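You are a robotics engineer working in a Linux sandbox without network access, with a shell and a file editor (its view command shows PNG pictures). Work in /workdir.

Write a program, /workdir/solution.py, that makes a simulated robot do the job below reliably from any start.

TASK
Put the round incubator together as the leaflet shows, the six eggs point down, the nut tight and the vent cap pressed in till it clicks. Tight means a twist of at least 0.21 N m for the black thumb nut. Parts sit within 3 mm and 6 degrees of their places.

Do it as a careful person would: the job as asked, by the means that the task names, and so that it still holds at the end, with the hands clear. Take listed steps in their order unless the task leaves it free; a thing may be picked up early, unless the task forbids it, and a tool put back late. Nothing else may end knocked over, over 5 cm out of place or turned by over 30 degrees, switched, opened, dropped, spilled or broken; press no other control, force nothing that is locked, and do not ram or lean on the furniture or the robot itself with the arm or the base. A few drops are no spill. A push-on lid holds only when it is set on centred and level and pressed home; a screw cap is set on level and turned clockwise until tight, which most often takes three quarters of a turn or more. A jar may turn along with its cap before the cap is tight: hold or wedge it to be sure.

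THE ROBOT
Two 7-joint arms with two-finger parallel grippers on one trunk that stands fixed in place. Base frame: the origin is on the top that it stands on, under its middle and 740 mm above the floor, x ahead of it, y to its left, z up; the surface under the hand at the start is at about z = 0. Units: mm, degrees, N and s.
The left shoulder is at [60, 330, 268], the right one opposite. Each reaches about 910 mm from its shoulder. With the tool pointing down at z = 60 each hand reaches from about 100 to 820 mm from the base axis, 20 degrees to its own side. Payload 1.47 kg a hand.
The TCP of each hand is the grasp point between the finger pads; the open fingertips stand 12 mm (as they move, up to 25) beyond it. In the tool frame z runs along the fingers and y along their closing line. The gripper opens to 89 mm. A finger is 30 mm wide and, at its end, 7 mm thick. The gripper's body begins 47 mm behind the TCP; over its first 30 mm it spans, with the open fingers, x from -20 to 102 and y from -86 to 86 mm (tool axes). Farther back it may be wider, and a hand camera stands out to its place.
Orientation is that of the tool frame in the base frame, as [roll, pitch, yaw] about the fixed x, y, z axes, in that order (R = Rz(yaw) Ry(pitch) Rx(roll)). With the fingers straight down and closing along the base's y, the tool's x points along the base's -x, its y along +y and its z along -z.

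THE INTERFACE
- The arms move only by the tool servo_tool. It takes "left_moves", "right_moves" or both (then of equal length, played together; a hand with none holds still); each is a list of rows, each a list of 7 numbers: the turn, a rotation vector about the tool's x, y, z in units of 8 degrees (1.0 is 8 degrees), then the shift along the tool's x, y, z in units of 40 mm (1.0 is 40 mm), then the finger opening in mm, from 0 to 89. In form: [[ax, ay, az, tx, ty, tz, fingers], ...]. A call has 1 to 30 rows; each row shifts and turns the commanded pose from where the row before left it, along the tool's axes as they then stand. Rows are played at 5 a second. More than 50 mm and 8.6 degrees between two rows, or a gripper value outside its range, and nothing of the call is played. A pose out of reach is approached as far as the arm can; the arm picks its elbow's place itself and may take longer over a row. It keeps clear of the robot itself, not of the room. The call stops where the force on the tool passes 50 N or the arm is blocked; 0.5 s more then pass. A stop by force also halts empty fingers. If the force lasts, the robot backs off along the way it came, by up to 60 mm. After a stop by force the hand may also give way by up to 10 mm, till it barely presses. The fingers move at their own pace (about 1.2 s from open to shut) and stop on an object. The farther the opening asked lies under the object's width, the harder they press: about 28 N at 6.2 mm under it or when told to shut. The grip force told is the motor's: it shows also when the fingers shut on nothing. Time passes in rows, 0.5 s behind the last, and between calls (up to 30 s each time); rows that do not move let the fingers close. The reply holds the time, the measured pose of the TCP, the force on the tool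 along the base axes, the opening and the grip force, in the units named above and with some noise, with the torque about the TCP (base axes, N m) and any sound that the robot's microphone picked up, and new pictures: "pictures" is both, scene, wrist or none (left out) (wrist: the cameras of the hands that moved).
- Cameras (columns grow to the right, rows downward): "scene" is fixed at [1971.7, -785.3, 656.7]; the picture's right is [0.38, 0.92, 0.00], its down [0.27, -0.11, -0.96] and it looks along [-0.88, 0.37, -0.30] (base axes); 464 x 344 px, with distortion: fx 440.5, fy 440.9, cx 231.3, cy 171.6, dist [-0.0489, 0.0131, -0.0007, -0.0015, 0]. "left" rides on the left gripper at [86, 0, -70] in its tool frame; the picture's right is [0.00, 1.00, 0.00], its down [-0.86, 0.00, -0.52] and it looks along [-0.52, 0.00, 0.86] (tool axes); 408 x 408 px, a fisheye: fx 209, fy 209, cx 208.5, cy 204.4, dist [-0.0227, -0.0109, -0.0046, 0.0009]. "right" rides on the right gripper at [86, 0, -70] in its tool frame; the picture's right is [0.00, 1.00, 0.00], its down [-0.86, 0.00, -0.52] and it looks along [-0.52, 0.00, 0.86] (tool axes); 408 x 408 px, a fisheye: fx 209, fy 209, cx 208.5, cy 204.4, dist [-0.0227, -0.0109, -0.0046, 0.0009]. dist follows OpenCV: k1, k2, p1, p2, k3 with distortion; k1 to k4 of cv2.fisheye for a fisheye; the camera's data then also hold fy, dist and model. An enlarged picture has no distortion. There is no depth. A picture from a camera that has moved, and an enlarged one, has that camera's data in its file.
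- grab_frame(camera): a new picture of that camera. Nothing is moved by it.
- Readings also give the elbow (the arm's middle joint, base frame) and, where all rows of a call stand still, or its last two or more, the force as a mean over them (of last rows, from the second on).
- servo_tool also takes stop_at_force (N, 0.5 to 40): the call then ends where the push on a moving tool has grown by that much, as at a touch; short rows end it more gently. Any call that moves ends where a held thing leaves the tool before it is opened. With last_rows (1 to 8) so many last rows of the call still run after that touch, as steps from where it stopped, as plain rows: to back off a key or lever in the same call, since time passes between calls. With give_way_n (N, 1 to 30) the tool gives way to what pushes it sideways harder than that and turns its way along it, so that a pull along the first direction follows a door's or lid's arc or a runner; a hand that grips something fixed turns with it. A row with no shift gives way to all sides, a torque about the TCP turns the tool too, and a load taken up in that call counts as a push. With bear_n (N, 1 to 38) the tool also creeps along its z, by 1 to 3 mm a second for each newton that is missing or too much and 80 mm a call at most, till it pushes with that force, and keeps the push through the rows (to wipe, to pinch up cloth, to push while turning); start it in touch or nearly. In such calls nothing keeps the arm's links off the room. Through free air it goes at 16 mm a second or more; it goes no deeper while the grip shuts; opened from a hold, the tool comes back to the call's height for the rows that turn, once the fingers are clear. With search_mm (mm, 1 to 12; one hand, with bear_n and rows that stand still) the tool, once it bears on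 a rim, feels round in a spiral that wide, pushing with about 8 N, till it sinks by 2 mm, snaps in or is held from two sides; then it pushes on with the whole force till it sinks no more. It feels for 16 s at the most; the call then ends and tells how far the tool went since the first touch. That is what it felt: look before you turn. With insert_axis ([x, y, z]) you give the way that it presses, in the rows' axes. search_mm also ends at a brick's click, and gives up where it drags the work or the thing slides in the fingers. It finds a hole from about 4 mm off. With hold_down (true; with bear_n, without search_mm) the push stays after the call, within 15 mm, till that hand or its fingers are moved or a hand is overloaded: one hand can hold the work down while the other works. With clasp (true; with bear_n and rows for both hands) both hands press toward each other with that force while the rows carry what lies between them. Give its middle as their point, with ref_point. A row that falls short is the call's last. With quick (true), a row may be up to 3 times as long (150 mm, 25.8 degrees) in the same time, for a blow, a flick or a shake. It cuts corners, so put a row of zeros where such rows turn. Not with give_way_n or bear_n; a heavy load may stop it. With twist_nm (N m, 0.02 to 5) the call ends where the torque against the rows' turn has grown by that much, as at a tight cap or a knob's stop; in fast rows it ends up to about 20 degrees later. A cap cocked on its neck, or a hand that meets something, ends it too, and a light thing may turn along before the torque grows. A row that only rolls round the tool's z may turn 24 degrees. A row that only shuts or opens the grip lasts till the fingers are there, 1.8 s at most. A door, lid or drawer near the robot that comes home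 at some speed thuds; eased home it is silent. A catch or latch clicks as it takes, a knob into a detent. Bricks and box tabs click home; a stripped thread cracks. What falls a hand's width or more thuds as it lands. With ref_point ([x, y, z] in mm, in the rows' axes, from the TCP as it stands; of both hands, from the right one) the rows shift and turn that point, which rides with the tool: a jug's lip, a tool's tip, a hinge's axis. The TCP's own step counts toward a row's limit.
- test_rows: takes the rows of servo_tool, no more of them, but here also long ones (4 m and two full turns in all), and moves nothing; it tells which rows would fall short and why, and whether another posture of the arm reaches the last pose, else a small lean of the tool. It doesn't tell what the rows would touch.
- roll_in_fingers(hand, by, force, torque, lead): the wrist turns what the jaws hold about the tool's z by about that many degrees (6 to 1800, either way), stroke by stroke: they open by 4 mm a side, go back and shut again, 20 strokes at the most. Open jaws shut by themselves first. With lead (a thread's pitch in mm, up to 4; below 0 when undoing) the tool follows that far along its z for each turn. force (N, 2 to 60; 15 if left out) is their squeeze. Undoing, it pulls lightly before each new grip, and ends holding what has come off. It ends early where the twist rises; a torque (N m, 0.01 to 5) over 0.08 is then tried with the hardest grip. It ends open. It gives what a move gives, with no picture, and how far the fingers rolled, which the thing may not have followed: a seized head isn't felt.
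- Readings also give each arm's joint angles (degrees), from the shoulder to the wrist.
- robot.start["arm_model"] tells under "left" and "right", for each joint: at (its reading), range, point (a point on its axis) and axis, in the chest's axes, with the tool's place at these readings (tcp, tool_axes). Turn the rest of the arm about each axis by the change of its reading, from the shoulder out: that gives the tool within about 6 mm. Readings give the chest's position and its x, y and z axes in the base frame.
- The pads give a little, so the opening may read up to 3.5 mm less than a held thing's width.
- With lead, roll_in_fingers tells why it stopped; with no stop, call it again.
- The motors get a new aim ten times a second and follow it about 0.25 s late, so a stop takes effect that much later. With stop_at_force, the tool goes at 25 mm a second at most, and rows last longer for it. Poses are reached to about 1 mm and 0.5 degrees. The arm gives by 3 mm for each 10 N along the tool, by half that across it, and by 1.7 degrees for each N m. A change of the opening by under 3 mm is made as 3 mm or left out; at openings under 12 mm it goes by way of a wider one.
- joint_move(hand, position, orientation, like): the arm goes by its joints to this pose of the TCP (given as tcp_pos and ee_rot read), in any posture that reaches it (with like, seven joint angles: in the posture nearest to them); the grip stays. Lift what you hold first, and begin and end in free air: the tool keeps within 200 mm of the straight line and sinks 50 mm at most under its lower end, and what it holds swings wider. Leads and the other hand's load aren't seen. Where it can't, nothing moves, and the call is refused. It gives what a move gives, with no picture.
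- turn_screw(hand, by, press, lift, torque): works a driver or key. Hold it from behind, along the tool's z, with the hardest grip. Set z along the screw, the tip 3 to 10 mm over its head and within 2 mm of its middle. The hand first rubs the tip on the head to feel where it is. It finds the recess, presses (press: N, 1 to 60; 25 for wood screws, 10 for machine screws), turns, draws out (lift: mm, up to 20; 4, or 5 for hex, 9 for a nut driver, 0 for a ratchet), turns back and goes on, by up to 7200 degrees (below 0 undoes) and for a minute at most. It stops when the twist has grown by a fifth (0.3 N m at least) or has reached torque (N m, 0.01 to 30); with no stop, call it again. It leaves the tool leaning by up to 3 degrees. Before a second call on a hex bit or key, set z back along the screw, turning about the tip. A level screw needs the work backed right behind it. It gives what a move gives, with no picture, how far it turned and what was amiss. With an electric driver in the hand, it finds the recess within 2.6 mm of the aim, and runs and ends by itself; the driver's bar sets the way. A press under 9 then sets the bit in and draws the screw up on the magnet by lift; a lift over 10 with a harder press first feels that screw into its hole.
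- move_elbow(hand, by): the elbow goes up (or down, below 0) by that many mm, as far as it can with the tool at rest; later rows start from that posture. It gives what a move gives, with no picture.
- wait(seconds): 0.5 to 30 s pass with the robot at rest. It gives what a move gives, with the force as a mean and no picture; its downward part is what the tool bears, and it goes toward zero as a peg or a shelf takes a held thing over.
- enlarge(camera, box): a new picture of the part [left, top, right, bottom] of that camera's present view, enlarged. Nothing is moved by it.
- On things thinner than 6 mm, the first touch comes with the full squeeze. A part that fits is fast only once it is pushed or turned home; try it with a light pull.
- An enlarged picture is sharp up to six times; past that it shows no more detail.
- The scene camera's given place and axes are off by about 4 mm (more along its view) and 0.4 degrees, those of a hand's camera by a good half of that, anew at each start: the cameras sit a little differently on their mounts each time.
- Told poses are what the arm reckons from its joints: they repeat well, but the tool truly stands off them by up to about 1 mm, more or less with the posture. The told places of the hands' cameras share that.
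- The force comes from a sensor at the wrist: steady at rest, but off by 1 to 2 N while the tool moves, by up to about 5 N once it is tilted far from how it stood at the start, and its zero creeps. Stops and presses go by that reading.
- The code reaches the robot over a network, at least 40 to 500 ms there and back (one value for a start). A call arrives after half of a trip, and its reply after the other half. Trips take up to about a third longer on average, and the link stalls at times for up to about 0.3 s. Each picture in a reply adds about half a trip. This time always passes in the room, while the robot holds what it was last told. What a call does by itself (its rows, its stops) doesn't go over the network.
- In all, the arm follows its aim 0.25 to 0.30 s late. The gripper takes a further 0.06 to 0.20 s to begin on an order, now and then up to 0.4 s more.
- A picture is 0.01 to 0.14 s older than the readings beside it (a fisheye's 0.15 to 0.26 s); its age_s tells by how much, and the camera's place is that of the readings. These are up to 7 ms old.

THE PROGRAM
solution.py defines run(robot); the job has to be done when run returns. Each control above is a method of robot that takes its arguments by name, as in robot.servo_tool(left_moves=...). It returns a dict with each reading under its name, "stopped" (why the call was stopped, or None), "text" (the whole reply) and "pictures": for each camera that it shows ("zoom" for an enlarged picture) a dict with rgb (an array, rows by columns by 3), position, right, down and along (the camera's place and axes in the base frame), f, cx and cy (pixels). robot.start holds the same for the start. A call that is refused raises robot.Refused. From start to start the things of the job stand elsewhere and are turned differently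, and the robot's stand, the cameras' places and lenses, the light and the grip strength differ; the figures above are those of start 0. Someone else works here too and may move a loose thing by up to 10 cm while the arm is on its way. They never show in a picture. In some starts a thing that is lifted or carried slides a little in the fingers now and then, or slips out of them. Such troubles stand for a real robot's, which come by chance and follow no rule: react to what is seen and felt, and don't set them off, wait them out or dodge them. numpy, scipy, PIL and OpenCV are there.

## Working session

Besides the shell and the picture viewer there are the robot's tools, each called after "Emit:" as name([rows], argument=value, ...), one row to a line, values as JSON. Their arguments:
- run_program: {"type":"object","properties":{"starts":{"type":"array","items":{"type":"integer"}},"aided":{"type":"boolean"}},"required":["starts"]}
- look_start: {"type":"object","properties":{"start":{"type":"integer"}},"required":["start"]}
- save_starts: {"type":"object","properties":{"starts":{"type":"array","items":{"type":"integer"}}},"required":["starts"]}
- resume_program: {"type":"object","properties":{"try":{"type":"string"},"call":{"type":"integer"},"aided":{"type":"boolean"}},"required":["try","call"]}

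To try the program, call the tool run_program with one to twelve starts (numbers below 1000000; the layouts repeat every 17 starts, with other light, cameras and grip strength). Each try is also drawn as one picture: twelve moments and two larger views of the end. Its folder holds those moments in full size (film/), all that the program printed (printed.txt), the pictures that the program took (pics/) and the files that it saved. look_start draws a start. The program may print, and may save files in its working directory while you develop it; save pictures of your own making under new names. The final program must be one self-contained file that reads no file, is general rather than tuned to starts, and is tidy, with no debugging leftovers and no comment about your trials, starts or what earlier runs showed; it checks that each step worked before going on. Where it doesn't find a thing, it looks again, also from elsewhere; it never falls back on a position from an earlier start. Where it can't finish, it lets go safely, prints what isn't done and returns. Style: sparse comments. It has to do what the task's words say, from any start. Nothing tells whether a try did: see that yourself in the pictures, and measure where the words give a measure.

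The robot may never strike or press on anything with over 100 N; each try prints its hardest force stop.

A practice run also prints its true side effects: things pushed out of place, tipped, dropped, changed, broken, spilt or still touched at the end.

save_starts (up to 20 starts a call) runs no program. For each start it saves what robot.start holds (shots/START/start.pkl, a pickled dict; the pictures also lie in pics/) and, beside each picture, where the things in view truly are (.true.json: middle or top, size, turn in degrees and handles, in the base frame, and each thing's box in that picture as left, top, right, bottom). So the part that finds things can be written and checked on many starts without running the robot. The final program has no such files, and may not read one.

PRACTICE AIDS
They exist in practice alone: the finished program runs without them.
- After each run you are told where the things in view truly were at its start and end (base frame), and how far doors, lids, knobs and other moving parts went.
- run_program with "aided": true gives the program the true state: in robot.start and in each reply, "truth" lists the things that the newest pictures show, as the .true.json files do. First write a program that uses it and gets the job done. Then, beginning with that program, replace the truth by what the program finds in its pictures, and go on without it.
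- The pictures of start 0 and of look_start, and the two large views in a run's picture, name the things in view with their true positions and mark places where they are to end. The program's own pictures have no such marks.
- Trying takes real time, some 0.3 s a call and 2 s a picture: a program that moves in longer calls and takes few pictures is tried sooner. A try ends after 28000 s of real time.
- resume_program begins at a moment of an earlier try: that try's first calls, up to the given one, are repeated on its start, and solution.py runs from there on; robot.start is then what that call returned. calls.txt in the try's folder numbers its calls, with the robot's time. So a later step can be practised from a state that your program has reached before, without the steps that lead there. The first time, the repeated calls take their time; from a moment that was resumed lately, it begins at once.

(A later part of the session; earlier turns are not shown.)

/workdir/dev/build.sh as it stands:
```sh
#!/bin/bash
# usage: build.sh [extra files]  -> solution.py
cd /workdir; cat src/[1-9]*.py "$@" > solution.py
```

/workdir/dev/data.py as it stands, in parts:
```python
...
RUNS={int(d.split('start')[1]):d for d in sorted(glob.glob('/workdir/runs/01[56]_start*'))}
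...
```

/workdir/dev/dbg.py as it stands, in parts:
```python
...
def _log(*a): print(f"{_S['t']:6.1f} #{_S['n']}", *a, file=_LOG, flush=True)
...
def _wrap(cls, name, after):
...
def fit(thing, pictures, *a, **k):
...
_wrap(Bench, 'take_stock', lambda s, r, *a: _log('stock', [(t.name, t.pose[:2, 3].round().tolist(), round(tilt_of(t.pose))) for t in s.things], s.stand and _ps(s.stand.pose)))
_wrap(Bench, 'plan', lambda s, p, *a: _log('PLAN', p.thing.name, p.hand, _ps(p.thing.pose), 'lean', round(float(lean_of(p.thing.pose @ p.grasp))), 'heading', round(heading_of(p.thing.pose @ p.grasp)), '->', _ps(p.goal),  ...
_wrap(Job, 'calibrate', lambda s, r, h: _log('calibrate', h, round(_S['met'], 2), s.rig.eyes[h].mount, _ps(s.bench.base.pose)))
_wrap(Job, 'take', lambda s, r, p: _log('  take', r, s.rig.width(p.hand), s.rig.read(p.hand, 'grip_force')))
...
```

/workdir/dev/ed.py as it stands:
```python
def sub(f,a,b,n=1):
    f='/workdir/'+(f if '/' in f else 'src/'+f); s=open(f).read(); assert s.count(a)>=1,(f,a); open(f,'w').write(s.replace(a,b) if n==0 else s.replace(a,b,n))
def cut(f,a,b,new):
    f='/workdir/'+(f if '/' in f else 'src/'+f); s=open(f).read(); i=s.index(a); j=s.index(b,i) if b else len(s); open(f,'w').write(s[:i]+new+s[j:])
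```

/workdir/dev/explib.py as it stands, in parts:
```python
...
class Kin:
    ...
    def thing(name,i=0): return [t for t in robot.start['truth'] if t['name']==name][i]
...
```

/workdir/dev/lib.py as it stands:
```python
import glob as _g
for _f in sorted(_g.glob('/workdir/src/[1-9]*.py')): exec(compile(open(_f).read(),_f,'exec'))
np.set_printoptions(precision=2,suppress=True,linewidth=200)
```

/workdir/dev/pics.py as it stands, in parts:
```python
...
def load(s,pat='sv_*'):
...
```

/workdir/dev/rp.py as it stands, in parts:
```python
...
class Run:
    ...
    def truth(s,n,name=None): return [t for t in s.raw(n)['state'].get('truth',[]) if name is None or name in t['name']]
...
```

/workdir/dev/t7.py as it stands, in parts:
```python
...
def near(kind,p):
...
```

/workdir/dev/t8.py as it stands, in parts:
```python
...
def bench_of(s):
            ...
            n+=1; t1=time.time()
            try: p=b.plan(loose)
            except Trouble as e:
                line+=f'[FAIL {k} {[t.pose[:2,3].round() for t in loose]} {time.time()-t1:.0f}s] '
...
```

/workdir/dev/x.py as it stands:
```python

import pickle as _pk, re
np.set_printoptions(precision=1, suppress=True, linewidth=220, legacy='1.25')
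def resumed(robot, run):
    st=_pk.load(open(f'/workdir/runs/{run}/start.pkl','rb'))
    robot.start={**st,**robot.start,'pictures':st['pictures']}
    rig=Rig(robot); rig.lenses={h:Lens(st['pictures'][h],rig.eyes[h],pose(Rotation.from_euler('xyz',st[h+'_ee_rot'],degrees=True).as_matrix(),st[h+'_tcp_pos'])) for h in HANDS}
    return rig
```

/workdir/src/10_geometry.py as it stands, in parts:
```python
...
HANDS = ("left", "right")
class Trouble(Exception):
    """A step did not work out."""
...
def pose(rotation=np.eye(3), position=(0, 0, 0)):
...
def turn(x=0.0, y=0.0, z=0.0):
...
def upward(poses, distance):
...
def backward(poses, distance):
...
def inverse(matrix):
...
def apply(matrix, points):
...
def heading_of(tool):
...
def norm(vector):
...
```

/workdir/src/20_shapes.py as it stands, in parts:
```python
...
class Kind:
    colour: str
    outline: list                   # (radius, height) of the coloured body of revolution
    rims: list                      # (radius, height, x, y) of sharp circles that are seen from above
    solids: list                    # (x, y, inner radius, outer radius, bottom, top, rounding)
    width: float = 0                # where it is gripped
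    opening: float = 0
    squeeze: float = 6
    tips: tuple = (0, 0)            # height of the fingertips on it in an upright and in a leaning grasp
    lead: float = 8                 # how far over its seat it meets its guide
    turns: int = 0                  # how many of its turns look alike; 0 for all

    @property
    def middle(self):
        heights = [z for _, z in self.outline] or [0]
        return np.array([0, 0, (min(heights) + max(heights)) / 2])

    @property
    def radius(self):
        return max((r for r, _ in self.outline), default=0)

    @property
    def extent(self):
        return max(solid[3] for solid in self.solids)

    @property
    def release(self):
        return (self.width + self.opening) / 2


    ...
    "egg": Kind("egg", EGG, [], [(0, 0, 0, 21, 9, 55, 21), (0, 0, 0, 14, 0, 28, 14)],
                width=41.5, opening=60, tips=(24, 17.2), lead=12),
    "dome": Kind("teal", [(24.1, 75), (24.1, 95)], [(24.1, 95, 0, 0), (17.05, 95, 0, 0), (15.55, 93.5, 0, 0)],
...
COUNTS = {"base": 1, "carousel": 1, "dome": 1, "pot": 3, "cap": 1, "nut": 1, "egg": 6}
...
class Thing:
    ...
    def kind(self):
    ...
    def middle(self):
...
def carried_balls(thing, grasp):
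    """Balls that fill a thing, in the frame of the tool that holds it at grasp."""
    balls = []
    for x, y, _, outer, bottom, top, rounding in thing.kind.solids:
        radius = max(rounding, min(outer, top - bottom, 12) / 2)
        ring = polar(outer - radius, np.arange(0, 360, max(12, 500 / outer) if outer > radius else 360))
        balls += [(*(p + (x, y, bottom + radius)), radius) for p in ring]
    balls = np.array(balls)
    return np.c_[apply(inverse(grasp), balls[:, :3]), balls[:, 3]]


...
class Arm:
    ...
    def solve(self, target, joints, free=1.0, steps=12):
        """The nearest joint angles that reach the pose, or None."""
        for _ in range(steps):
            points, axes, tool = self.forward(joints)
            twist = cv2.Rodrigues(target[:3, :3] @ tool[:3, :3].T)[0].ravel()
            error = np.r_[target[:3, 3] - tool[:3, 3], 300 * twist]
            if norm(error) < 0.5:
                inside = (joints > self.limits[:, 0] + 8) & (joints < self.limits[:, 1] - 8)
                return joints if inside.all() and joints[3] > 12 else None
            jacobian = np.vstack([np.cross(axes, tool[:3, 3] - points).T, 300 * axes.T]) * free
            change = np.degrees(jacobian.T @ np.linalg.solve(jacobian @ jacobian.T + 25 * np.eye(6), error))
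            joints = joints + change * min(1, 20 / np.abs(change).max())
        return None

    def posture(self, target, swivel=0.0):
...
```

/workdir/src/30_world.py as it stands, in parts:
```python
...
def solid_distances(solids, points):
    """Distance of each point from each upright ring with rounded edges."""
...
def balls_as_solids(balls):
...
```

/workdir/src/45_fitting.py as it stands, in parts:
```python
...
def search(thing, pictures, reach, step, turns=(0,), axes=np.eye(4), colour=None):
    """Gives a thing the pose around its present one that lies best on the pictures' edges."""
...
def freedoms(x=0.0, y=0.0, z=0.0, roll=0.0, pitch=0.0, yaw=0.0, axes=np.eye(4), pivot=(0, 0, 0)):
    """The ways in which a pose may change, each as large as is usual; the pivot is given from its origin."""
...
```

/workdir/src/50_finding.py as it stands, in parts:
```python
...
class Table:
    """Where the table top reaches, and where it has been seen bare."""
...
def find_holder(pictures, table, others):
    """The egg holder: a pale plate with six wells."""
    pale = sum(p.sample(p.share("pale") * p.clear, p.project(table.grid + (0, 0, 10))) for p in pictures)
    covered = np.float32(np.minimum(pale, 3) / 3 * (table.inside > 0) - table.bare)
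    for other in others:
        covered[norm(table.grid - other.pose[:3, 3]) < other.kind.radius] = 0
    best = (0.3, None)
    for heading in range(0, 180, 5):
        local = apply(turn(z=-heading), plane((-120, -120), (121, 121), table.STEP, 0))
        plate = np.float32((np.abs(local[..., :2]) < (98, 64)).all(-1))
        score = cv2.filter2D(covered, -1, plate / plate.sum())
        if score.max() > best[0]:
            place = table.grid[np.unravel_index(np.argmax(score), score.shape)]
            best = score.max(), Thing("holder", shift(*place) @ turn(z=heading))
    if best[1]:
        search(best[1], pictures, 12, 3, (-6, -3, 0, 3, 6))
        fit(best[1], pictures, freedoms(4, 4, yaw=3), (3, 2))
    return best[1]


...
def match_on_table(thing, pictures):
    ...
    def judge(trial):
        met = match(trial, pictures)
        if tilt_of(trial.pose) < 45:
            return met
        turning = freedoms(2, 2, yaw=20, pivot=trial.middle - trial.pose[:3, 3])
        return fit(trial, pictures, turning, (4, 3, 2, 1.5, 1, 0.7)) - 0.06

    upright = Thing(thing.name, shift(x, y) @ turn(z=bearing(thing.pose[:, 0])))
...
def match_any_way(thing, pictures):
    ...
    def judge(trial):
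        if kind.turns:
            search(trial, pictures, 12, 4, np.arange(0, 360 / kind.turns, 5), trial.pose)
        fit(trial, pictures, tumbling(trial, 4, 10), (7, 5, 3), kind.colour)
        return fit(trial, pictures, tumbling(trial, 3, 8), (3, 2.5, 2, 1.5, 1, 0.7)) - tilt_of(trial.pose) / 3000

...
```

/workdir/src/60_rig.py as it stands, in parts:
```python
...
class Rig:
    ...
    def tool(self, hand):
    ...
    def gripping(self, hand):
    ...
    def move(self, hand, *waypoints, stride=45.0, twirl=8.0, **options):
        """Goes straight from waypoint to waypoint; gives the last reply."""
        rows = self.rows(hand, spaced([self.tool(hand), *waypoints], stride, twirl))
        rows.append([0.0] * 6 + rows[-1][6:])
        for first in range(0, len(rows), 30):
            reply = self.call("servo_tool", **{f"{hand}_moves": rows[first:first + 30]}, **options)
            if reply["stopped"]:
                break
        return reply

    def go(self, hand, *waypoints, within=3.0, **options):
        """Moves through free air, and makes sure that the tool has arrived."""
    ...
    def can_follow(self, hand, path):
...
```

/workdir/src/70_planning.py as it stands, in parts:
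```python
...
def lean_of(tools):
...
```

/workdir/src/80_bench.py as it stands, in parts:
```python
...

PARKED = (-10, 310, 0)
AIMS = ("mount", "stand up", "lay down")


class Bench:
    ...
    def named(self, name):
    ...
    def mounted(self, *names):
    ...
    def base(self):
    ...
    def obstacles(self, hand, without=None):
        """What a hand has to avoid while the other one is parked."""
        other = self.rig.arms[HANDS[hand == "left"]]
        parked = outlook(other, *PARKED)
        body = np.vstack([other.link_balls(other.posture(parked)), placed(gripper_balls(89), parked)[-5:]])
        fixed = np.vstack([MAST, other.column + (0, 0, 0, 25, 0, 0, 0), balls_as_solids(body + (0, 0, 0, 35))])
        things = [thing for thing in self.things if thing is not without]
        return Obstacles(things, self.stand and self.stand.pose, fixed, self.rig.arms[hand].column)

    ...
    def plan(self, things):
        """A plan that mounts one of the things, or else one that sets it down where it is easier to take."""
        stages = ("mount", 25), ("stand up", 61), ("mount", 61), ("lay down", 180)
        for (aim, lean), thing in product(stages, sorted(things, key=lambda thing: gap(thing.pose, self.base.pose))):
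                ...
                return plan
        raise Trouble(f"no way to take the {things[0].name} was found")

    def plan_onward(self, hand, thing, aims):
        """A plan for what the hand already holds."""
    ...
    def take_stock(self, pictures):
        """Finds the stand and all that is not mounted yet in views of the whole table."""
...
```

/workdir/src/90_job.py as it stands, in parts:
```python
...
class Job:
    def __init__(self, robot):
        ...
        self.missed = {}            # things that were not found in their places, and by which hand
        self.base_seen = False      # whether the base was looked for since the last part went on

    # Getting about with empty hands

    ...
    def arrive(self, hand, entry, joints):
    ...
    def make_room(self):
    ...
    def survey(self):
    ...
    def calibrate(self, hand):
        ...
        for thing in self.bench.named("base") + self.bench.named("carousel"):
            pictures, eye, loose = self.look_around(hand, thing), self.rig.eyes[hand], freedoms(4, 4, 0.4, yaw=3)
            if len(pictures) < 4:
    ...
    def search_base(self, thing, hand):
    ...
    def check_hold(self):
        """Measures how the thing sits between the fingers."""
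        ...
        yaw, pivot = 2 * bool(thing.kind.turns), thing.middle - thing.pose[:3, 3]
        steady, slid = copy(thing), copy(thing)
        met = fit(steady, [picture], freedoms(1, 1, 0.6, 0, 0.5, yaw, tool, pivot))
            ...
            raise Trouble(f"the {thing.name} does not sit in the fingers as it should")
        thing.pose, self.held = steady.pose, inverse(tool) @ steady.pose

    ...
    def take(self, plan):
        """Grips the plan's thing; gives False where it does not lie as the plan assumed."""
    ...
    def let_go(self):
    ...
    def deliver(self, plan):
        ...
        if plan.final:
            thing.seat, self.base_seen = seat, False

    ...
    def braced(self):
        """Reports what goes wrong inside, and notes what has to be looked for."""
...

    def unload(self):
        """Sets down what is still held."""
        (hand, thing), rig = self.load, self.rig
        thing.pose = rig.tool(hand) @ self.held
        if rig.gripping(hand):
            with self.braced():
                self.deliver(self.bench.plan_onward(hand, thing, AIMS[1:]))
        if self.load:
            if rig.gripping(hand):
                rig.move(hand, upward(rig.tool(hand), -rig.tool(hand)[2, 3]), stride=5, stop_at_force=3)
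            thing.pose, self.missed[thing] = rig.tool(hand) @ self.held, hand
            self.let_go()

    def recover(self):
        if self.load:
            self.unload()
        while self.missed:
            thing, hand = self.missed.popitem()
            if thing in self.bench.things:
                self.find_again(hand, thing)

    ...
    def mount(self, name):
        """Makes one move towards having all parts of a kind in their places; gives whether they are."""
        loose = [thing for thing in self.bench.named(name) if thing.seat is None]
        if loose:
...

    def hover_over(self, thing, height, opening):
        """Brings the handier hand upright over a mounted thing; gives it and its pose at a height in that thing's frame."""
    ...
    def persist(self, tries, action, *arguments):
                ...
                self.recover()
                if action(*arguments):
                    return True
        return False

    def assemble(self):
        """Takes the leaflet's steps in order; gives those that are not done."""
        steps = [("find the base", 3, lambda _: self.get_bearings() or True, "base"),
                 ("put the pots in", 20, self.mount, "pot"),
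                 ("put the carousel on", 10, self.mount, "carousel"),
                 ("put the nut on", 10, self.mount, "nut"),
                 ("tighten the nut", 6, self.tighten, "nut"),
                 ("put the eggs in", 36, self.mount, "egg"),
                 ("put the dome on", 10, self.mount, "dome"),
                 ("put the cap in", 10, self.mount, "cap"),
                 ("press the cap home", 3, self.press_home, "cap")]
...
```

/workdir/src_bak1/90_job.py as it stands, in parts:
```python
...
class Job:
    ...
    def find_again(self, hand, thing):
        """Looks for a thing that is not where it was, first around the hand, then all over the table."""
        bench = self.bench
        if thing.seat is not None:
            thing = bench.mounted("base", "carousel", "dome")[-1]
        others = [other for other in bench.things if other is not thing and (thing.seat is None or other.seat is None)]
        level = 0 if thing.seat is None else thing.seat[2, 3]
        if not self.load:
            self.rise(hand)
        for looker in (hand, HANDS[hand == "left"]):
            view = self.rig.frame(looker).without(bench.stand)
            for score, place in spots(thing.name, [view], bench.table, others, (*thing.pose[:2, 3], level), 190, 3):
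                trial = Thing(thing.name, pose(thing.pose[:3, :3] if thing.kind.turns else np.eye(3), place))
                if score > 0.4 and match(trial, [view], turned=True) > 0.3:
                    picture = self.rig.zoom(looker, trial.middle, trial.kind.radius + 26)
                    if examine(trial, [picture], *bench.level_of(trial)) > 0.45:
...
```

Emit:
resume_program(try="041_start3", call=121, aided=true)

```text
start 3: the program ran to its end; ended at 188 s after 0 calls; force stops 0; side effects: ri pot1 is still touched; picture: runs/043_start3/film.png
truly, at the start (base frame, mm): round incubator base middle [430.0, 53.0, 46.0], turned -180.0 degrees; water pot middle [610.0, 189.0, 13.0], turned 73.0 degrees; water pot middle [825.0, 29.0, 13.0], turned -91.0 degrees; water pot middle [756.0, 196.0, 13.0], turned -143.0 degrees; egg carousel middle [649.0, 7.0, 17.0], turned -177.0 degrees; hatching egg middle [318.0, 234.0, 27.0], turned 72.0 degrees; hatching egg middle [415.0, 214.0, 27.0], turned 38.0 degrees; hatching egg middle [226.0, 311.0, 27.0], turned -21.0 degrees; hatching egg middle [367.0, -99.0, 27.0], turned -168.0 degrees; hatching egg middle [247.0, 216.0, 27.0], turned 28.0 degrees; hatching egg middle [50.0, 98.0, 27.0], turned -168.0 degrees; clear dome middle [210.0, -90.0, 48.0], turned -180.0 degrees; black thumb nut middle [786.0, -63.0, 9.0], turned 159.0 degrees; vent cap middle [469.0, -155.0, 13.0], turned 9.0 degrees; leaflet middle [404.0, -305.0, 133.0], turned -178.0 degrees; hatching egg holder middle [195.0, 100.0, 13.0], turned 180.0 degrees
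truly, at the end (base frame, mm): round incubator base middle [430.0, 53.0, 46.0], turned 180.0 degrees; water pot middle [475.0, 19.0, 27.0], turned 58.0 degrees; water pot middle [825.0, 28.0, 13.0], turned -91.0 degrees; water pot middle [430.0, 97.0, 27.0], turned 157.0 degrees; egg carousel middle [649.0, 7.0, 17.0], turned -177.0 degrees; hatching egg middle [318.0, 234.0, 27.0], turned 72.0 degrees; hatching egg middle [415.0, 214.0, 27.0], turned 38.0 degrees; hatching egg middle [226.0, 311.0, 27.0], turned -21.0 degrees; hatching egg middle [367.0, -99.0, 27.0], turned -168.0 degrees; hatching egg middle [247.0, 216.0, 27.0], turned 28.0 degrees; hatching egg middle [50.0, 98.0, 27.0], turned -168.0 degrees; clear dome middle [210.0, -90.0, 48.0], turned -180.0 degrees; black thumb nut middle [786.0, -63.0, 9.0], turned 159.0 degrees; vent cap middle [469.0, -155.0, 13.0], turned 9.0 degrees; leaflet middle [404.0, -305.0, 133.0], turned -178.0 degrees
t: 187.5
left_tcp_pos: [819.8, 30.2, 34.6]
left_ee_rot: [-179.9, -24.0, -15.1]
left_wrist_force: [0.1, -0.1, 0.4]
left_ft_torque: [0.02, 0.03, 0.0]
left_gripper_width: 40.2
left_grip_force: 16.2
left_joint angles: [22.8, 83.7, -3.3, 22.1, -0.2, 50.4, 8.2]
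left_elbow: [334.7, 217.0, 248.0]
left hand out of reach, approached as far as the arm can: row 1 (row 1: the arm is stretched; short by 9.0 mm and 0.0 degrees)
right_tcp_pos: [365.3, -383.6, 399.8]
right_ee_rot: [179.9, -0.1, -10.1]
right_wrist_force: [0.0, 0.3, 0.0]
right_ft_torque: [-0.04, -0.01, 0.0]
right_gripper_width: 88.9
right_grip_force: 0.2
right_joint angles: [-11.1, -30.4, 0.8, 116.7, 0.3, 93.6, -0.2]
right_elbow: [-41.1, -310.
None
```

```bash
cd /workdir; python - <<'E'
import pickle,glob,numpy as np
L=[]
for f in glob.glob('runs/0[234]*/p0*.pkl'):
    v=pickle.load(open(f,'rb')); h=v['hand']
    if h in('left','right'): L.append((v['state'][h+'_joint angles'],f,v['state'][h+'_tcp_pos']))
J=np.array([l[0] for l in L]); print(J.min(0),J.max(0),len(J))
for i in np.argsort(J[:,3])[:14]: print(L[i])
v=pickle.load(open('runs/041_start3/p0119.pkl','rb'))['state']; print(v['left_tcp_pos'],v['left_joint angles'])
E
grep -h 'stretched' runs/0[234]*/log.txt | cut -c1-200 | head
```

```text
[ -64.8  -67.  -110.4   22.1  -75.   -76.4 -166.9] [148.7  92.  131.5 175.1 153.1 124.1 169.4] 3734
([22.8, 83.7, -3.3, 22.1, -0.2, 50.4, 8.2], 'runs/041_start3/p0119.pkl', [819.9, 30.2, 34.8])
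([22.1, 83.0, 0.2, 22.6, -3.9, 50.7, 8.9], 'runs/020_start3/p0077.pkl', [819.6, 30.6, 38.4])
([22.9, 86.8, 0.5, 25.6, -35.0, 29.5, 47.8], 'runs/031_start11/p0410.pkl', [861.4, 23.2, 34.3])
([74.8, 67.8, 3.0, 31.3, -20.2, 97.8, -46.1], 'runs/020_start3/p0401.pkl', [294.7, 276.4, 105.8])
([26.3, 84.8, 1.4, 34.8, 72.1, 2.5, -75.2], 'runs/031_start13/p0122.pkl', [854.5, -2.9, 32.0])
([37.8, 92.0, -37.6, 35.2, 80.3, 1.4, -36.5], 'runs/041_start15/p0121.pkl', [861.3, -26.2, 28.0])
([37.8, 91.8, -37.9, 35.4, 79.7, 1.5, -36.0], 'runs/031_start15/p0120.pkl', [862.1, -26.7, 30.0])
([11.5, 85.2, 13.2, 38.0, 50.9, -5.5, -63.7], 'runs/041_start12/p0128.pkl', [903.6, 165.4, 29.1])
([14.6, 81.5, 0.0, 38.6, 91.6, 0.2, -91.8], 'runs/031_start11/p0119.pkl', [897.2, 189.3, 29.4])
([28.4, 37.4, 1.6, 38.9, -1.7, 91.8, 3.4], 'runs/020_start3/p0172.pkl', [637.5, 11.7, 400.2])
([28.4, 37.4, 1.6, 38.9, -1.7, 91.8, 3.4], 'runs/020_start3/p0171.pkl', [637.5, 11.7, 400.2])
([11.2, 84.2, 14.0, 39.7, 51.4, -6.3, -64.4], 'runs/031_start12/p0140.pkl', [901.7, 165.9, 29.0])
([11.0, 84.3, 14.9, 39.8, 50.2, -7.0, -63.9], 'runs/020_start12/p0137.pkl', [901.7, 165.3, 30.0])
([18.6, 81.9, 1.9, 41.0, -44.1, 5.7, 44.9], 'runs/031_start13/p0132.pkl', [859.4, -11.5, 30.5])
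[819.9, 30.2, 34.8] [22.8, 83.7, -3.3, 22.1, -0.2, 50.4, 8.2]
```

```bash
cd /workdir; grep 'PLAN nut' runs/041_start8/log.txt | tail -1 | cut -c1-120;  grep 'PLAN egg right \[ 40' runs/041_start14/log.txt | tail -1 | cut -c1-120; python - <<'E'
import sys; sys.path.insert(0,'dev')
from ed import *
sub('20_shapes.py','joints[3] > 12','joints[3] > 26')
sub('80_bench.py','balls_as_solids(body + (0, 0, 0, 35))','balls_as_solids(body + (0, 0, 0, BERTH))')
sub('80_bench.py','PARKED = (-10, 310, 0)\n','PARKED = (-10, 310, 0)\nBERTH = 35          # how far the robot keeps its arms from each other\n')
E
cat > dev/t16.py <<'E'
from t8 import *
out={}
for s,name,xy in ((8,'nut',(69,196)),(11,'egg',(92,207)),(14,'egg',(41,211)),(16,'pot',(156,-253)),(6,'egg',(177,303))):
    b=bench_of(s); t=min(b.named(name),key=lambda t:norm(t.middle[:2]-xy))
    out[s]=([(x.name,x.pose) for x in b.things],b.things.index(t),b.stand.pose,b.table.grid,b.table.inside)
pickle.dump(out,open('/workdir/dev/near.pkl','wb'))
E
cd dev; python t16.py; cd ..; cat > dev/e18.py <<'E'

def run(robot):
    global BERTH, PARKED
    job=Job(robot); rig=job.rig; b=job.bench
    D=_pk.load(open('/workdir/dev/near.pkl','rb'))
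    for BERTH,PARKED in ((60,(-10,310,0)),(45,(-25,430,0)),(60,(-25,430,0))):
      job.parked=set(); job.make_room()
      for s,(L,i,st,grid,inside) in D.items():
        b.things=[Thing(*x) for x in L]; t=b.things[i]; b.stand=Thing('stand',st); b.table=Table.__new__(Table); b.table.grid=grid; b.table.inside=inside
        line=f'{BERTH} {PARKED} {s}: '
        for k in range(4):
            try: p=b.plan([t])
            except Trouble: line+='NONE'; break
            g=t.pose@p.grasp; t.refused.append((p.hand,g))
            line+=f"{p.hand[0]}{np.sign(g[2,0])*lean_of(g):.0f}@{heading_of(g):.0f}{'' if p.final else '>'}"
            try:
                job.arrive(p.hand,*p.entry); ok=rig.can_follow(p.hand,[backward(g,75),g,*p.path,p.goal@p.grasp])
                m=re.search(r'\(row (\d+): (.*?); short by ([\d.]+)',rig.readings['text'])
                line+=' OK; ' if ok else f' x({m[1]},{m[2][-9:]},{m[3]}); '
            except Trouble as e: line+=' J; '
        print(line)
E
dev/build.sh dev/x.py dev/e18.py
```

```text
 381.3 #172 PLAN nut right [ 70.6 197.3   0. ] tilt 0.0 yaw 0.0 lean 24 heading -15 -> [401.9  22.   82. ] tilt 0.0 yaw 
 881.8 #389 PLAN egg right [ 40.5 210.2   0. ] tilt 0.0 yaw 0.0 lean 24 heading -60 -> [ 462.2 -111.4   46. ] tilt 0.0 y
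```

Emit:
run_program(starts=[8], aided=true)

```text
start 8: the program ran to its end; ended at 725 s after 132 calls; force stops 0; side effects: none; picture: runs/044_start8/film.png
truly, at the start (base frame, mm): round incubator base middle [410.0, 20.0, 46.0], turned 86.0 degrees; water pot middle [12.0, -164.0, 13.0], turned 162.0 degrees; water pot middle [231.0, -306.0, 13.0], turned -97.0 degrees; water pot middle [322.0, -151.0, 13.0], turned 56.0 degrees; egg carousel middle [165.0, -74.0, 17.0], turned -2.0 degrees; hatching egg middle [476.0, -328.0, 27.0], turned 84.0 degrees; hatching egg middle [592.0, -292.0, 27.0], turned -116.0 degrees; hatching egg middle [702.0, -244.0, 27.0], turned -74.0 degrees; hatching egg middle [465.0, -152.0, 27.0], turned 20.0 degrees; hatching egg middle [392.0, -158.0, 27.0], turned -15.0 degrees; hatching egg middle [829.0, -134.0, 27.0], turned -122.0 degrees; clear dome middle [662.0, 84.0, 48.0], turned -4.0 degrees; black thumb nut middle [69.0, 196.0, 9.0], turned -127.0 degrees; vent cap middle [43.0, -236.0, 13.0], turned 63.0 degrees; leaflet middle [452.0, 305.0, 133.0], turned -1.0 degrees; hatching egg holder middle [655.0, -100.0, 13.0], turned 0.0 degrees
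truly, at the end (base frame, mm): round incubator base middle [410.0, 20.0, 46.0], turned 86.0 degrees; water pot middle [12.0, -164.0, 13.0], turned 162.0 degrees; water pot middle [231.0, -306.0, 13.0], turned -97.0 degrees; water pot middle [322.0, -151.0, 13.0], turned 56.0 degrees; egg carousel middle [165.0, -74.0, 17.0], turned -2.0 degrees; hatching egg middle [476.0, -328.0, 27.0], turned 84.0 degrees; hatching egg middle [592.0, -292.0, 27.0], turned -116.0 degrees; hatching egg middle [702.0, -244.0, 27.0], turned -74.0 degrees; hatching egg middle [465.0, -152.0, 27.0], turned 20.0 degrees; hatching egg middle [392.0, -158.0, 27.0], turned -15.0 degrees; hatching egg middle [829.0, -134.0, 27.0], turned -122.0 degrees; clear dome middle [662.0, 84.0, 48.0], turned -4.0 degrees; black thumb nut middle [69.0, 196.0, 9.0], turned -127.0 degrees; vent cap middle [43.0, -236.0, 13.0], turned 63.0 degrees; leaflet middle [452.0, 305.0, 133.0], turned -1.0 degrees
60 (-10, 310, 0) 8: r-12@-37 x(1,other arm,102.0); r24@38 x(1,other arm,72.0); r24@-202 x(1,other arm,68.0); r-24@-157 x(1,other arm,165.0); 
60 (-10, 310, 0) 11: r-12@-38 x(1,other arm,68.0); r-24@-128 x(1,other arm,55.0); r-24@-68 OK; r-24@-23 OK; 
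60 (-10, 310, 0) 14: r-24@-141 OK; r-24@-51 x(1,ot's body,88.0); r-24@-66 x(1,other arm,171.0); l-36@-66> OK; 
60 (-10, 310, 0) 16: r-36@72> OK; r45@-78> x(2,ot's body,12.0); r36@-183> OK; r45@-213> x(2,ot's body,39.0); 
60 (-10, 310, 0) 6: r-24@-24 OK; r-24@-54 OK; r-24@6 OK; r-24@-39 OK; 
45 (-25, 430, 0) 8: r-12@-22 x(1,other arm,105.0); r-12@-142 x(1,other arm,97.0); r12@38 x(1,other arm,77.0); r24@-202 x(1,other arm,176.0); 
45 (-25, 430, 0) 11: r-12@-38 x(1,other arm,178.0); r-24@-128 OK; r-24@-68 OK; r-24@-23 x(1,other arm,182.0); 
45 (-25, 430, 0) 14: r-24@-141 x(1,other arm,297.0); r-24@-51 OK; r-24@-111 x(12,other arm,14.0); r-24@-66 OK; 
45 (-25, 430, 0) 16: r-36@72> OK; r45@-78> x(2,ot's body,11.0); r36@-183> OK; r45@-213> x(2,ot's body,35.0); 
45 (-25, 430, 0) 6: r-24@-24 OK; r-24@-54 x(3,ot's body,5.0); r-24@6 OK; r-24@-39 OK; 
60 (-25, 430, 0) 8: r-12@-52 x(1,other arm,113.0); r24@38 x(1,other arm,65.0); r24@-202 OK; r-24@-157 x(2,ot's body,4.0); 
60 (-25, 430, 0) 11: r-24@-23 x(1,other arm,180.0); r-24@-128 OK; r-24@-68 OK; r-24@-38 OK; 
60 (-25, 430, 0) 14: r-24@-141 OK; r-24@-51 OK; r-24@-66 OK; l-36@-66> OK; 
60 (-25, 430, 0) 16: r-36@72> OK; r45@-78> x(2,ot's body,8.0); r36@-183> x(3,ot's body,6.0); r45@-213> x(2,ot's body,36.0); 
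60 (-25, 430, 0) 6: r-24@-24 OK; r-24@-54 x(3,ot's body,6.0); r-24@6 OK; r-24@-39 OK;
```

```bash
cd /workdir; grep -n 'BERTH\|joints\[3\] >' src/*.py; ls runs | tail -3
```

```text
src/20_shapes.py:166:                return joints if inside.all() and joints[3] > 26 else None
src/80_bench.py:12:BERTH = 35          # how far the robot keeps its arms from each other
src/80_bench.py:39:        fixed = np.vstack([MAST, other.column + (0, 0, 0, 25, 0, 0, 0), balls_as_solids(body + (0, 0, 0, BERTH))])
042_start15
043_start3
044_start8
```

```bash
cd /workdir; python - <<'E'
import sys; sys.path.insert(0,'dev')
from ed import *
sub('80_bench.py','BERTH = 35 ','BERTH = 55 ')
# out of reach ends a call without a stop
sub('60_rig.py','''            if reply["stopped"]:
                break
        return reply
''','''            if reply["stopped"] or "out of reach" in reply["text"]:
                break
        return reply
''')
# calibration
sub('90_job.py','freedoms(4, 4, 0.4, yaw=3)','freedoms(4, 4, yaw=3)')
# lying things
sub('50_finding.py','''        turning = freedoms(2, 2, yaw=20, pivot=trial.middle - trial.pose[:3, 3])
        return fit(trial, pictures, turning, (4, 3, 2, 1.5, 1, 0.7)) - 0.06
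''','''        turning = freedoms(2, 2, 0.6, yaw=20, pivot=trial.middle - trial.pose[:3, 3])
        met = fit(trial, pictures, turning, (4, 3, 2, 1.5, 1, 0.7))
        trial.pose = upward(trial.pose, kind.radius - trial.middle[2])
        return met - 0.06
''')
# room for slides
sub('20_shapes.py','''    turns: int = 0 ''','''    sag: float = 14                 # room that is left under it in case it slides in the fingers
    turns: int = 0 ''')
sub('20_shapes.py','tips=(24, 17.2), lead=12)','tips=(24, 17.2), lead=12, sag=6)')
sub('20_shapes.py','''    return np.c_[apply(inverse(grasp), balls[:, :3]), balls[:, 3]]''','''    return np.c_[apply(inverse(thing.pose @ grasp) @ upward(thing.pose, -thing.kind.sag), balls[:, :3]), balls[:, 3]]''')
# stepped outlines
sub('45_fitting.py','''    if kind.turns:
        seen &=''','''    if thing.name == "cap":
        seen &= solid_distances(np.array(kind.solids), marks[:, :3]).min(1) < 0.7
    if kind.turns:
        seen &=''')
cut('90_job.py','        steady, slid = copy(thing), copy(thing)','        thing.pose, self.held = steady.pose','''        best = copy(thing)
        met = fit(best, [picture], freedoms(1, 1, 0.6, 0, 0.5, yaw, tool, pivot))
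        best.pose = upward(best.pose, thing.middle[2] - best.middle[2])
        for colour in (thing.kind.colour, None) * (met < 0.75):
            slid = copy(thing)
            search(slid, [picture], 15, 1.5, range(-16, 17, 8), tool @ turn(x=90), colour)
            slid_met = fit(slid, [picture], freedoms(3, 1, 3, 0, 6, yaw, tool, pivot), (3, 2.5, 2, 1.5, 1, 0.7, 0.7))
            if slid_met > max(met + 0.06, 0.55):
                best, met = slid, slid_met
        if met < 0.35:
            raise Trouble(f"the {thing.name} does not sit in the fingers as it should")
''')
sub('90_job.py','thing.pose, self.held = steady.pose, inverse(tool) @ steady.pose','thing.pose, self.held = best.pose, inverse(tool) @ best.pose')
cut('90_job.py','    def unload(self):','    def recover(self):','''    def unload(self):
        """Sets down what is still held; by feel, where it is not clear how it sits in the fingers."""
        (hand, thing), rig = self.load, self.rig
        thing.pose = rig.tool(hand) @ self.held
        if rig.gripping(hand):
            with self.braced():
                plan = self.bench.plan_onward(hand, thing, AIMS[1:])
                try:
                    self.check_hold()
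                except Trouble:
                    rig.go(hand, *upward(np.array(plan.path), thing.kind.extent - 20), stop_at_force=8)
                else:
                    self.deliver(plan)
        if self.load:
            if rig.gripping(hand):
                rig.move(hand, upward(rig.tool(hand), -rig.tool(hand)[2, 3]), stride=5, stop_at_force=8)
            thing.pose, self.missed[thing] = rig.tool(hand) @ self.held, hand
            self.let_go()

''')
# no plan: look again, a few times
sub('80_bench.py','''        raise Trouble(f"no way to take the {things[0].name} was found")
''','''        return None
''')
sub('80_bench.py','"""A plan that mounts one of the things, or else one that sets it down where it is easier to take."""','"""A plan that mounts one of the things, or else sets it down where it is easier to take; or None."""')
cut('90_job.py','        loose = [thing for thing in self.bench.named(name) if thing.seat is None]','    def hover_over','''        bench = self.bench
        if plan := bench.plan([thing for thing in bench.named(name) if thing.seat is None]):
            if self.take(plan):
                self.deliver(plan)
        elif len(bench.mounted(name)) < COUNTS[name]:
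            self.searches += 1
            bench.take_stock(self.survey())
            fallen = Thing(name, bench.base.pose)
            if len(bench.named(name)) < COUNTS[name] and self.search_base(fallen, HANDS[0]):
                bench.things.append(fallen)
        return len(bench.mounted(name)) == COUNTS[name]

''')
sub('90_job.py','''        self.base_seen = False      # whether the base was looked for since the last part went on
''','''        self.base_seen = False      # whether the base was looked for since the last part went on
        self.searches = 0           # how often since then no part was found that could be taken
''')
sub('90_job.py','thing.seat, self.base_seen = seat, False','thing.seat, self.base_seen, self.searches = seat, False, 0')
sub('90_job.py','''                if action(*arguments):
                    return True
        return False''','''                if action(*arguments):
                    return True
            if self.searches > 3:
                break
        return False''')
sub('90_job.py','"put the pots in", 20','"put the pots in", 30'); sub('90_job.py','"put the carousel on", 10','"put the carousel on", 15')
sub('90_job.py','"put the nut on", 10','"put the nut on", 20'); sub('90_job.py','"put the eggs in", 36','"put the eggs in", 50')
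sub('90_job.py','"put the dome on", 10','"put the dome on", 15'); sub('90_job.py','"put the cap in", 10','"put the cap in", 20')
sub('dev/dbg.py',"_wrap(Bench, 'plan', lambda s, p, *a: _log('PLAN'","_wrap(Bench, 'plan', lambda s, p, *a: _log('!! no plan', [(t.name, t.middle) for t in a[0]]) if not p else _log('PLAN'")
sub('dev/t8.py','''            try: p=b.plan(loose)
            except Trouble as e:''','''            p=b.plan(loose)
            if not p:''')
sub('dev/dbg.py',"_log('calibrate', h, round(_S['met'], 2),","_log('calibrate', h, np.array(_S['mets'][-3:]),")
E
cd dev;  (timeout 560 python t8.py 0 1 2 3 4 5 6 7 8 > /tmp/a.txt 2>&1 &  timeout 560 python t8.py 9 10 11 12 13 14 15 16 > /tmp/b.txt 2>&1; wait); cat /tmp/a.txt /tmp/b.txt
python - <<'E'
from pics import *
for s in (1,6):
    P,e=load(s); print([p.name for p in P])
    for t in truth(s):
        if t['kind'] in('leaflet','carousel','nut','pot','base') or t['tilt']>5: print(s,{k:v for k,v in t.items() if k!='name'})
E
```

```text
0: potL0 potR0 potL-12(3s) carR0(6s) nutR0 eggR0 eggR0 eggR0 eggR0 eggR0 eggR24 domL0(4s) capR-36>[ 200. -200.] capR-12  27
1: potR0 potL0 potL0 carL45>[660. 200.](3s) carL0(6s) nutL0 eggL4 eggL0 eggL0 eggL-24 eggL-12(2s) [FAIL egg [array([667., -65.])] 0s] domR0(3s) capL24  26
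2: potL0 potL12 potL24 carR24(5s) nutL0 eggR0 eggL0 eggL0 eggL-12 eggL-12 eggL-24(2s) domR0(4s) capL24  22
3: potL0 potL12 potL45>[680. 180.] potL0 carL12(4s) nutR24 eggR0 eggL0 eggL0 eggL-12 eggL-24 eggR0(2s) domR0(4s) capR0  24
4: potL0 potL24 potL53>[680. 180.] potL0 carR0(5s) nutL0 eggL0 eggR0 eggL0 eggL0 eggL-24 eggL0 domR0(4s) capL0  22
5: potL0 potL0 potL12 carL60>[620. 300.](4s) carL0(5s) nutL24 eggR0 eggL0 eggL0 eggL0 eggL-12 eggL-24(2s) domR0(4s) capL0  27
6: potR0 potL0 [FAIL pot [array([898., 190.])] 0s] [FAIL carousel [array([654., -11.])] 0s] nutL24(5s) eggR0 eggL0 eggL0 eggL0 eggL-12 eggR-24 domR0(3s) capL0  18
7: potL0 potL0 potL24 carL0(4s) nutL12 eggR0 eggL0 eggL0 eggL0 eggL-24 eggL-24 domR0(3s) capR60>[620. -20.] capR0  21
8: potR0 potR-24(2s) potR-24(2s) carR0(6s) nutR-12(17s) eggR0 eggR0 eggR0 eggR0 eggR0 eggR24 domL0(2s) capR-36>[ 200. -180.] capR-12  43
9: potR0 potR-24 potR0(3s) carR0(9s) nutR0 eggR0 eggR0 eggR0 eggR0 eggR0 eggR24 domR24(20s) capR-12  46
10: potL12 potL0 potL0 carR24(4s) nutL60>[680. 260.] nutL0 eggL0 eggR0 eggL0 eggL0 eggL-12 eggL-24(2s) domR0(4s) capL24  22
11: potL0 potL24 potL60>[680. 180.] potL0 carL24(4s) nutL0 eggL0 eggL0 eggL0 eggL0 eggL-24 eggR-12(7s) domR0(4s) capL60>[680. 180.] capL0  28
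12: potL12 potL53>[660. 160.] potL0 potL60>[680. 180.] potL0 carR12(4s) nutL0 eggL0 eggR0 eggR0 eggL0 eggL0 eggL-24>[340. 280.] eggL0 domR0(4s) capR24  21
13: potR0 potL12 potR60>[ 640. -100.] potR0 carL24(4s) nutR24 eggL0 eggL0 eggL0 eggL0 eggL-12 eggL-12 domR0(3s) capL24  21
14: potL0 potL0 potL0 carR12(4s) nutR24 eggL0 eggL0 eggL-12 eggL-12 eggL-12 eggR-24(2s) domR0(3s) capL53>[660. 120.] capL0  24
15: potL0 potL0 potR60>[680. 200.] potL0 carL12(5s) nutL12 eggL0 eggL0 eggL0 eggL-24 eggL0 eggL-24 domL0(4s) capL53>[660. 120.] capL0  21
16: potR0 potL-24(2s) potR-36>[ 200. -100.] potR0 carL0(7s) nutR-12 eggR0 eggR0 eggR-12 eggR0(3s) eggR0 eggR0 domR0(2s) capR-24  29
['sv_left0', 'sv_left1', 'sv_left2', 'sv_left3', 'sv_left4', 'sv_left5', 'sv_left6', 'sv_left7', 'sv_right0', 'sv_right1', 'sv_right2', 'sv_right3', 'sv_right4', 'sv_right5', 'sv_right6', 'sv_right7', 'sv_scene']
1 {'centre': [474.0, 48.0, 46.0], 'size': [200.0, 216.0, 92.0], 'yaw': 180.0, 'tilt': 0, 'foot_top_z': [0.0, 92.0], 'kind': 'base'}
1 {'centre': [687.0, 176.0, 13.0], 'size': [42.0, 42.0, 25.0], 'yaw': -77.0, 'tilt': 0, 'foot_top_z': [0.0, 25.0], 'kind': 'pot'}
1 {'centre': [605.0, -39.0, 13.0], 'size': [42.0, 42.0, 25.0], 'yaw': -179.0, 'tilt': 0, 'foot_top_z': [0.0, 25.0], 'kind': 'pot'}
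1 {'centre': [618.0, 110.0, 13.0], 'size': [42.0, 42.0, 25.0], 'yaw': 161.0, 'tilt': 0, 'foot_top_z': [0.0, 25.0], 'kind': 'pot'}
1 {'centre': [796.0, -38.0, 17.0], 'size': [170.0, 167.0, 34.0], 'yaw': 121.0, 'tilt': 0, 'foot_top_z': [0.0, 34.0], 'kind': 'carousel'}
1 {'centre': [648.0, -46.0, 21.0], 'size': [42.0, 42.0, 55.0], 'yaw': -64.0, 'tilt': 84, 'foot_top_z': [-7.0, 48.0], 'kind': 'egg'}
1 {'centre': [311.0, 156.0, 32.0], 'size': [42.0, 42.0, 55.0], 'yaw': 176.0, 'tilt': 16, 'foot_top_z': [0.0, 64.0], 'kind': 'egg'}
1 {'centre': [713.0, 355.0, 9.0], 'size': [31.0, 31.0, 18.0], 'yaw': 148.0, 'tilt': 0, 'foot_top_z': [0.0, 18.0], 'kind': 'nut'}
1 {'centre': [797.0, -259.0, 147.0], 'size': [420.0, 193.0, 265.0], 'yaw': 135.0, 'tilt': 5, 'foot_top_z': [-3.0, 297.0], 'kind': 'leaflet'}
['sv_left0', 'sv_left1', 'sv_left2', 'sv_left3', 'sv_left4', 'sv_left5', 'sv_left6', 'sv_left7', 'sv_right0', 'sv_right1', 'sv_right2', 'sv_right3', 'sv_right4', 'sv_right5', 'sv_right6', 'sv_right7', 'sv_scene']
6 {'centre': [435.0, 85.0, 46.0], 'size': [200.0, 216.0, 92.0], 'yaw': -172.0, 'tilt': 0, 'foot_top_z': [0.0, 92.0], 'kind': 'base'}
6 {'centre': [595.0, 241.0, 13.0], 'size': [42.0, 42.0, 25.0], 'yaw': 170.0, 'tilt': 0, 'foot_top_z': [0.0, 25.0], 'kind': 'pot'}
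6 {'centre': [502.0, -127.0, 13.0], 'size': [42.0, 42.0, 25.0], 'yaw': 63.0, 'tilt': 0, 'foot_top_z': [0.0, 25.0], 'kind': 'pot'}
6 {'centre': [898.0, 190.0, 13.0], 'size': [42.0, 42.0, 25.0], 'yaw': -161.0, 'tilt': 0, 'foot_top_z': [0.0, 25.0], 'kind': 'pot'}
6 {'centre': [654.0, -11.0, 17.0], 'size': [170.0, 167.0, 34.0], 'yaw': 179.0, 'tilt': 0, 'foot_top_z': [0.0, 34.0], 'kind': 'carousel'}
6 {'centre': [781.0, 136.0, 9.0], 'size': [31.0, 31.0, 18.0], 'yaw': -108.0, 'tilt': 0, 'foot_top_z': [0.0, 18.0], 'kind': 'nut'}
6 {'centre': [857.0, 8.0, 149.0], 'size': [420.0, 193.0, 265.0], 'yaw': 46.0, 'tilt': 9, 'foot_top_z': [0.0, 299.0], 'kind': 'leaflet'}
```

```bash
cd /workdir/dev; python - <<'E'
from pics import *
ims=[]
for s,names in ((1,('sv_right6','sv_left6','sv_right5')),(6,('sv_right6','sv_left6','sv_left5'))):
    for n in names:
        v=pickle.load(open(f'{RUNS[s]}/{n}.pkl','rb')); ims.append(cv2.resize(v['rgb'][...,::-1],None,fx=2,fy=2,interpolation=cv2.INTER_CUBIC))
grid(ims,3,640,'/tmp/a.png')
E
ls ../runs/013_start1 ../runs/013_start6 | head -40
```

```text
../runs/013_start1:
calls.txt
film
film.png
left0.pkl
left0.png
left1.pkl
left1.png
left2.pkl
left2.png
left3.pkl
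left3.png
pics
printed.txt
right0.pkl
right0.png
right1.pkl
right1.png
right2.pkl
right2.png
right3.pkl
right3.png
s0.pkl
s0.png
s1.pkl
s1.png
solution.py
start.pkl

../runs/013_start6:
calls.txt
film
film.png
left0.pkl
left0.png
left1.pkl
left1.png
left2.pkl
left2.png
left3.pkl
```

View /tmp/a.png

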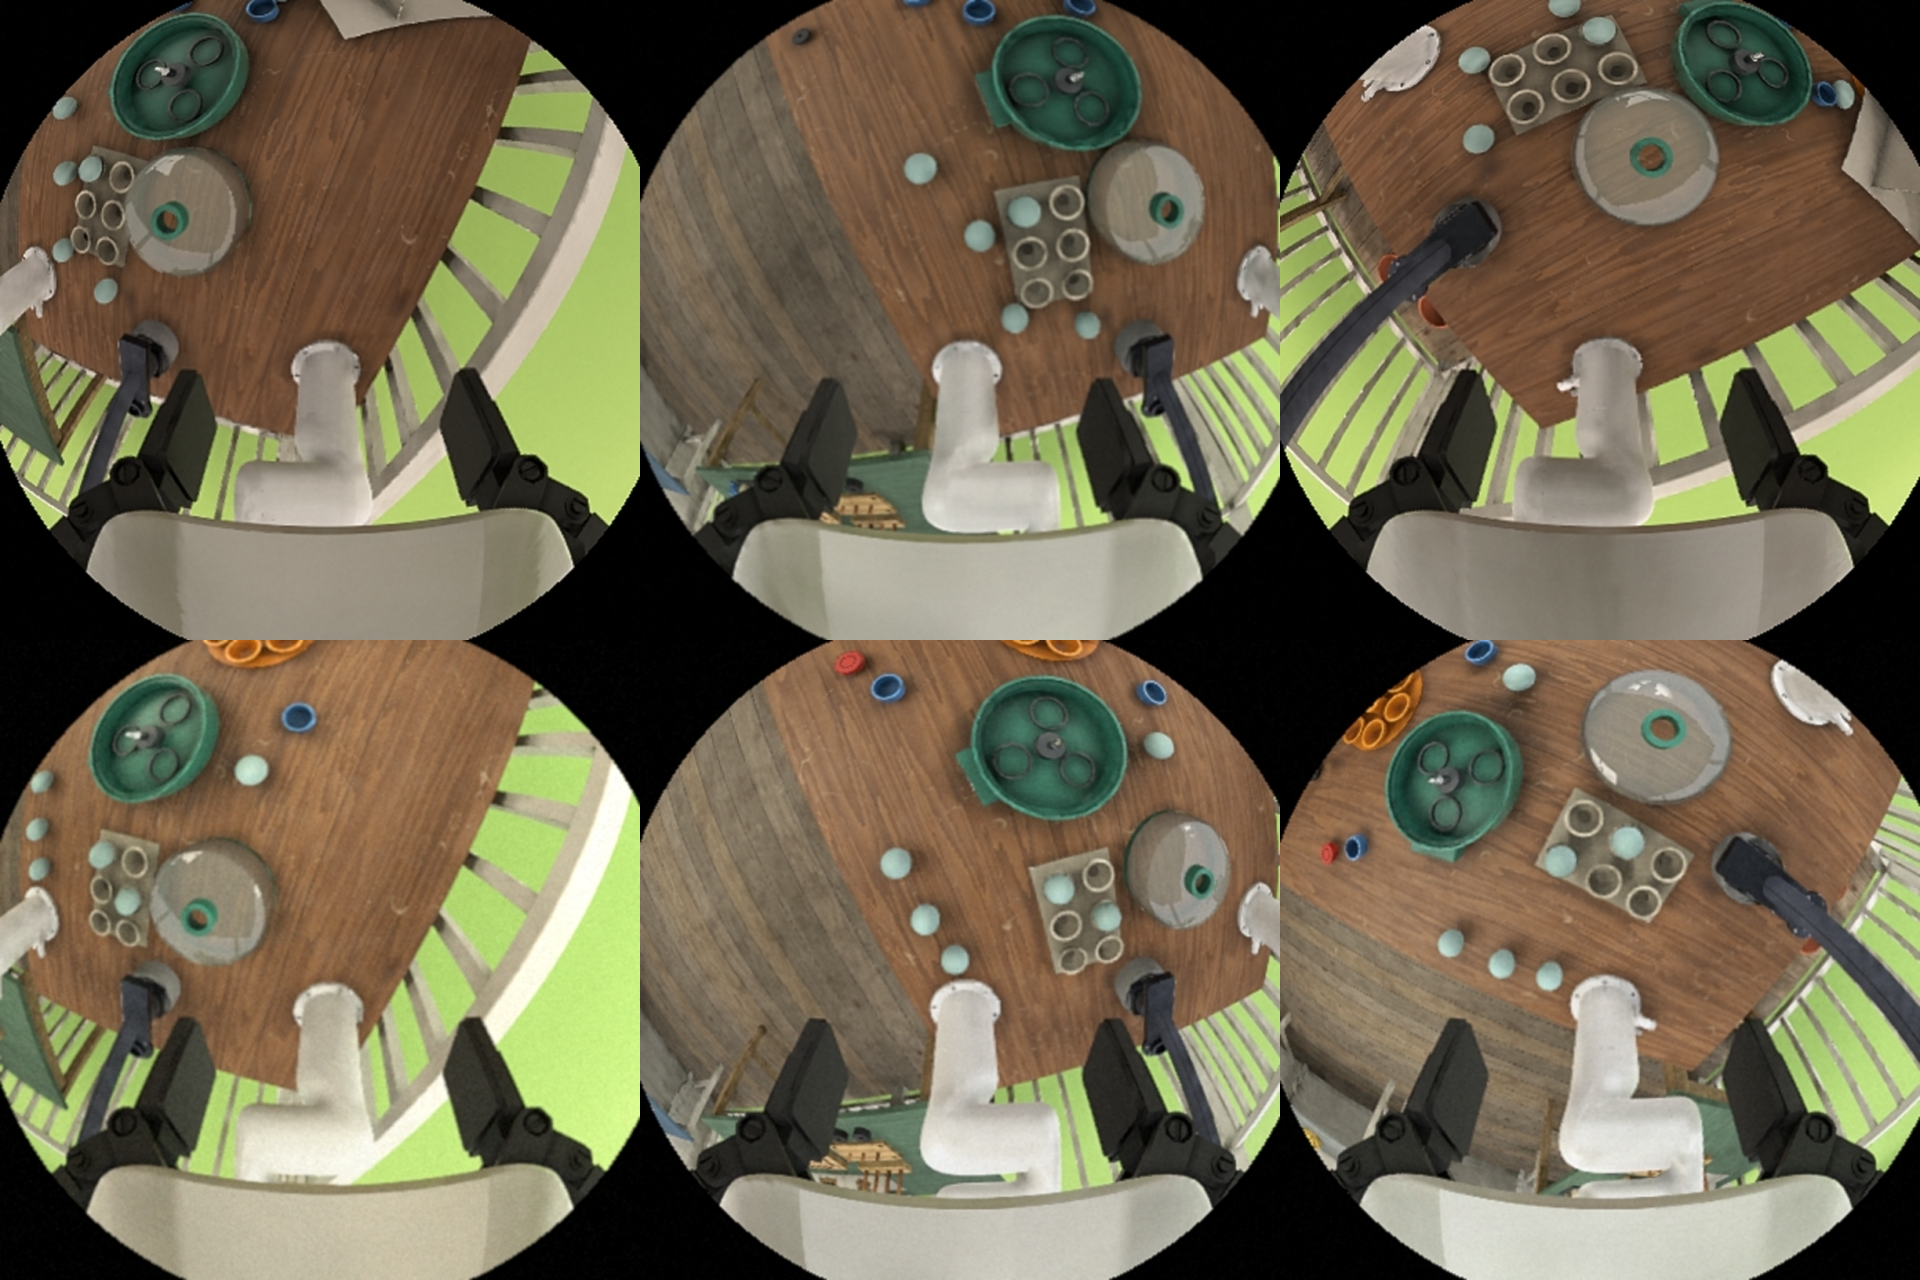

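```bash
cd /workdir/dev; python - <<'E'
from pics import *
ims=[]
for s,names in ((1,('s0','right2','left2','left3')),(6,('s0','right2','left2','left3'))):
    for n in names:
        v=pickle.load(open(f'/workdir/runs/013_start{s}/{n}.pkl','rb')); ims.append(cv2.resize(v['rgb'][...,::-1],None,fx=2,fy=2,interpolation=cv2.INTER_CUBIC))
grid(ims,4,480,'/tmp/a.png')
E
```

```text
(no output)
```

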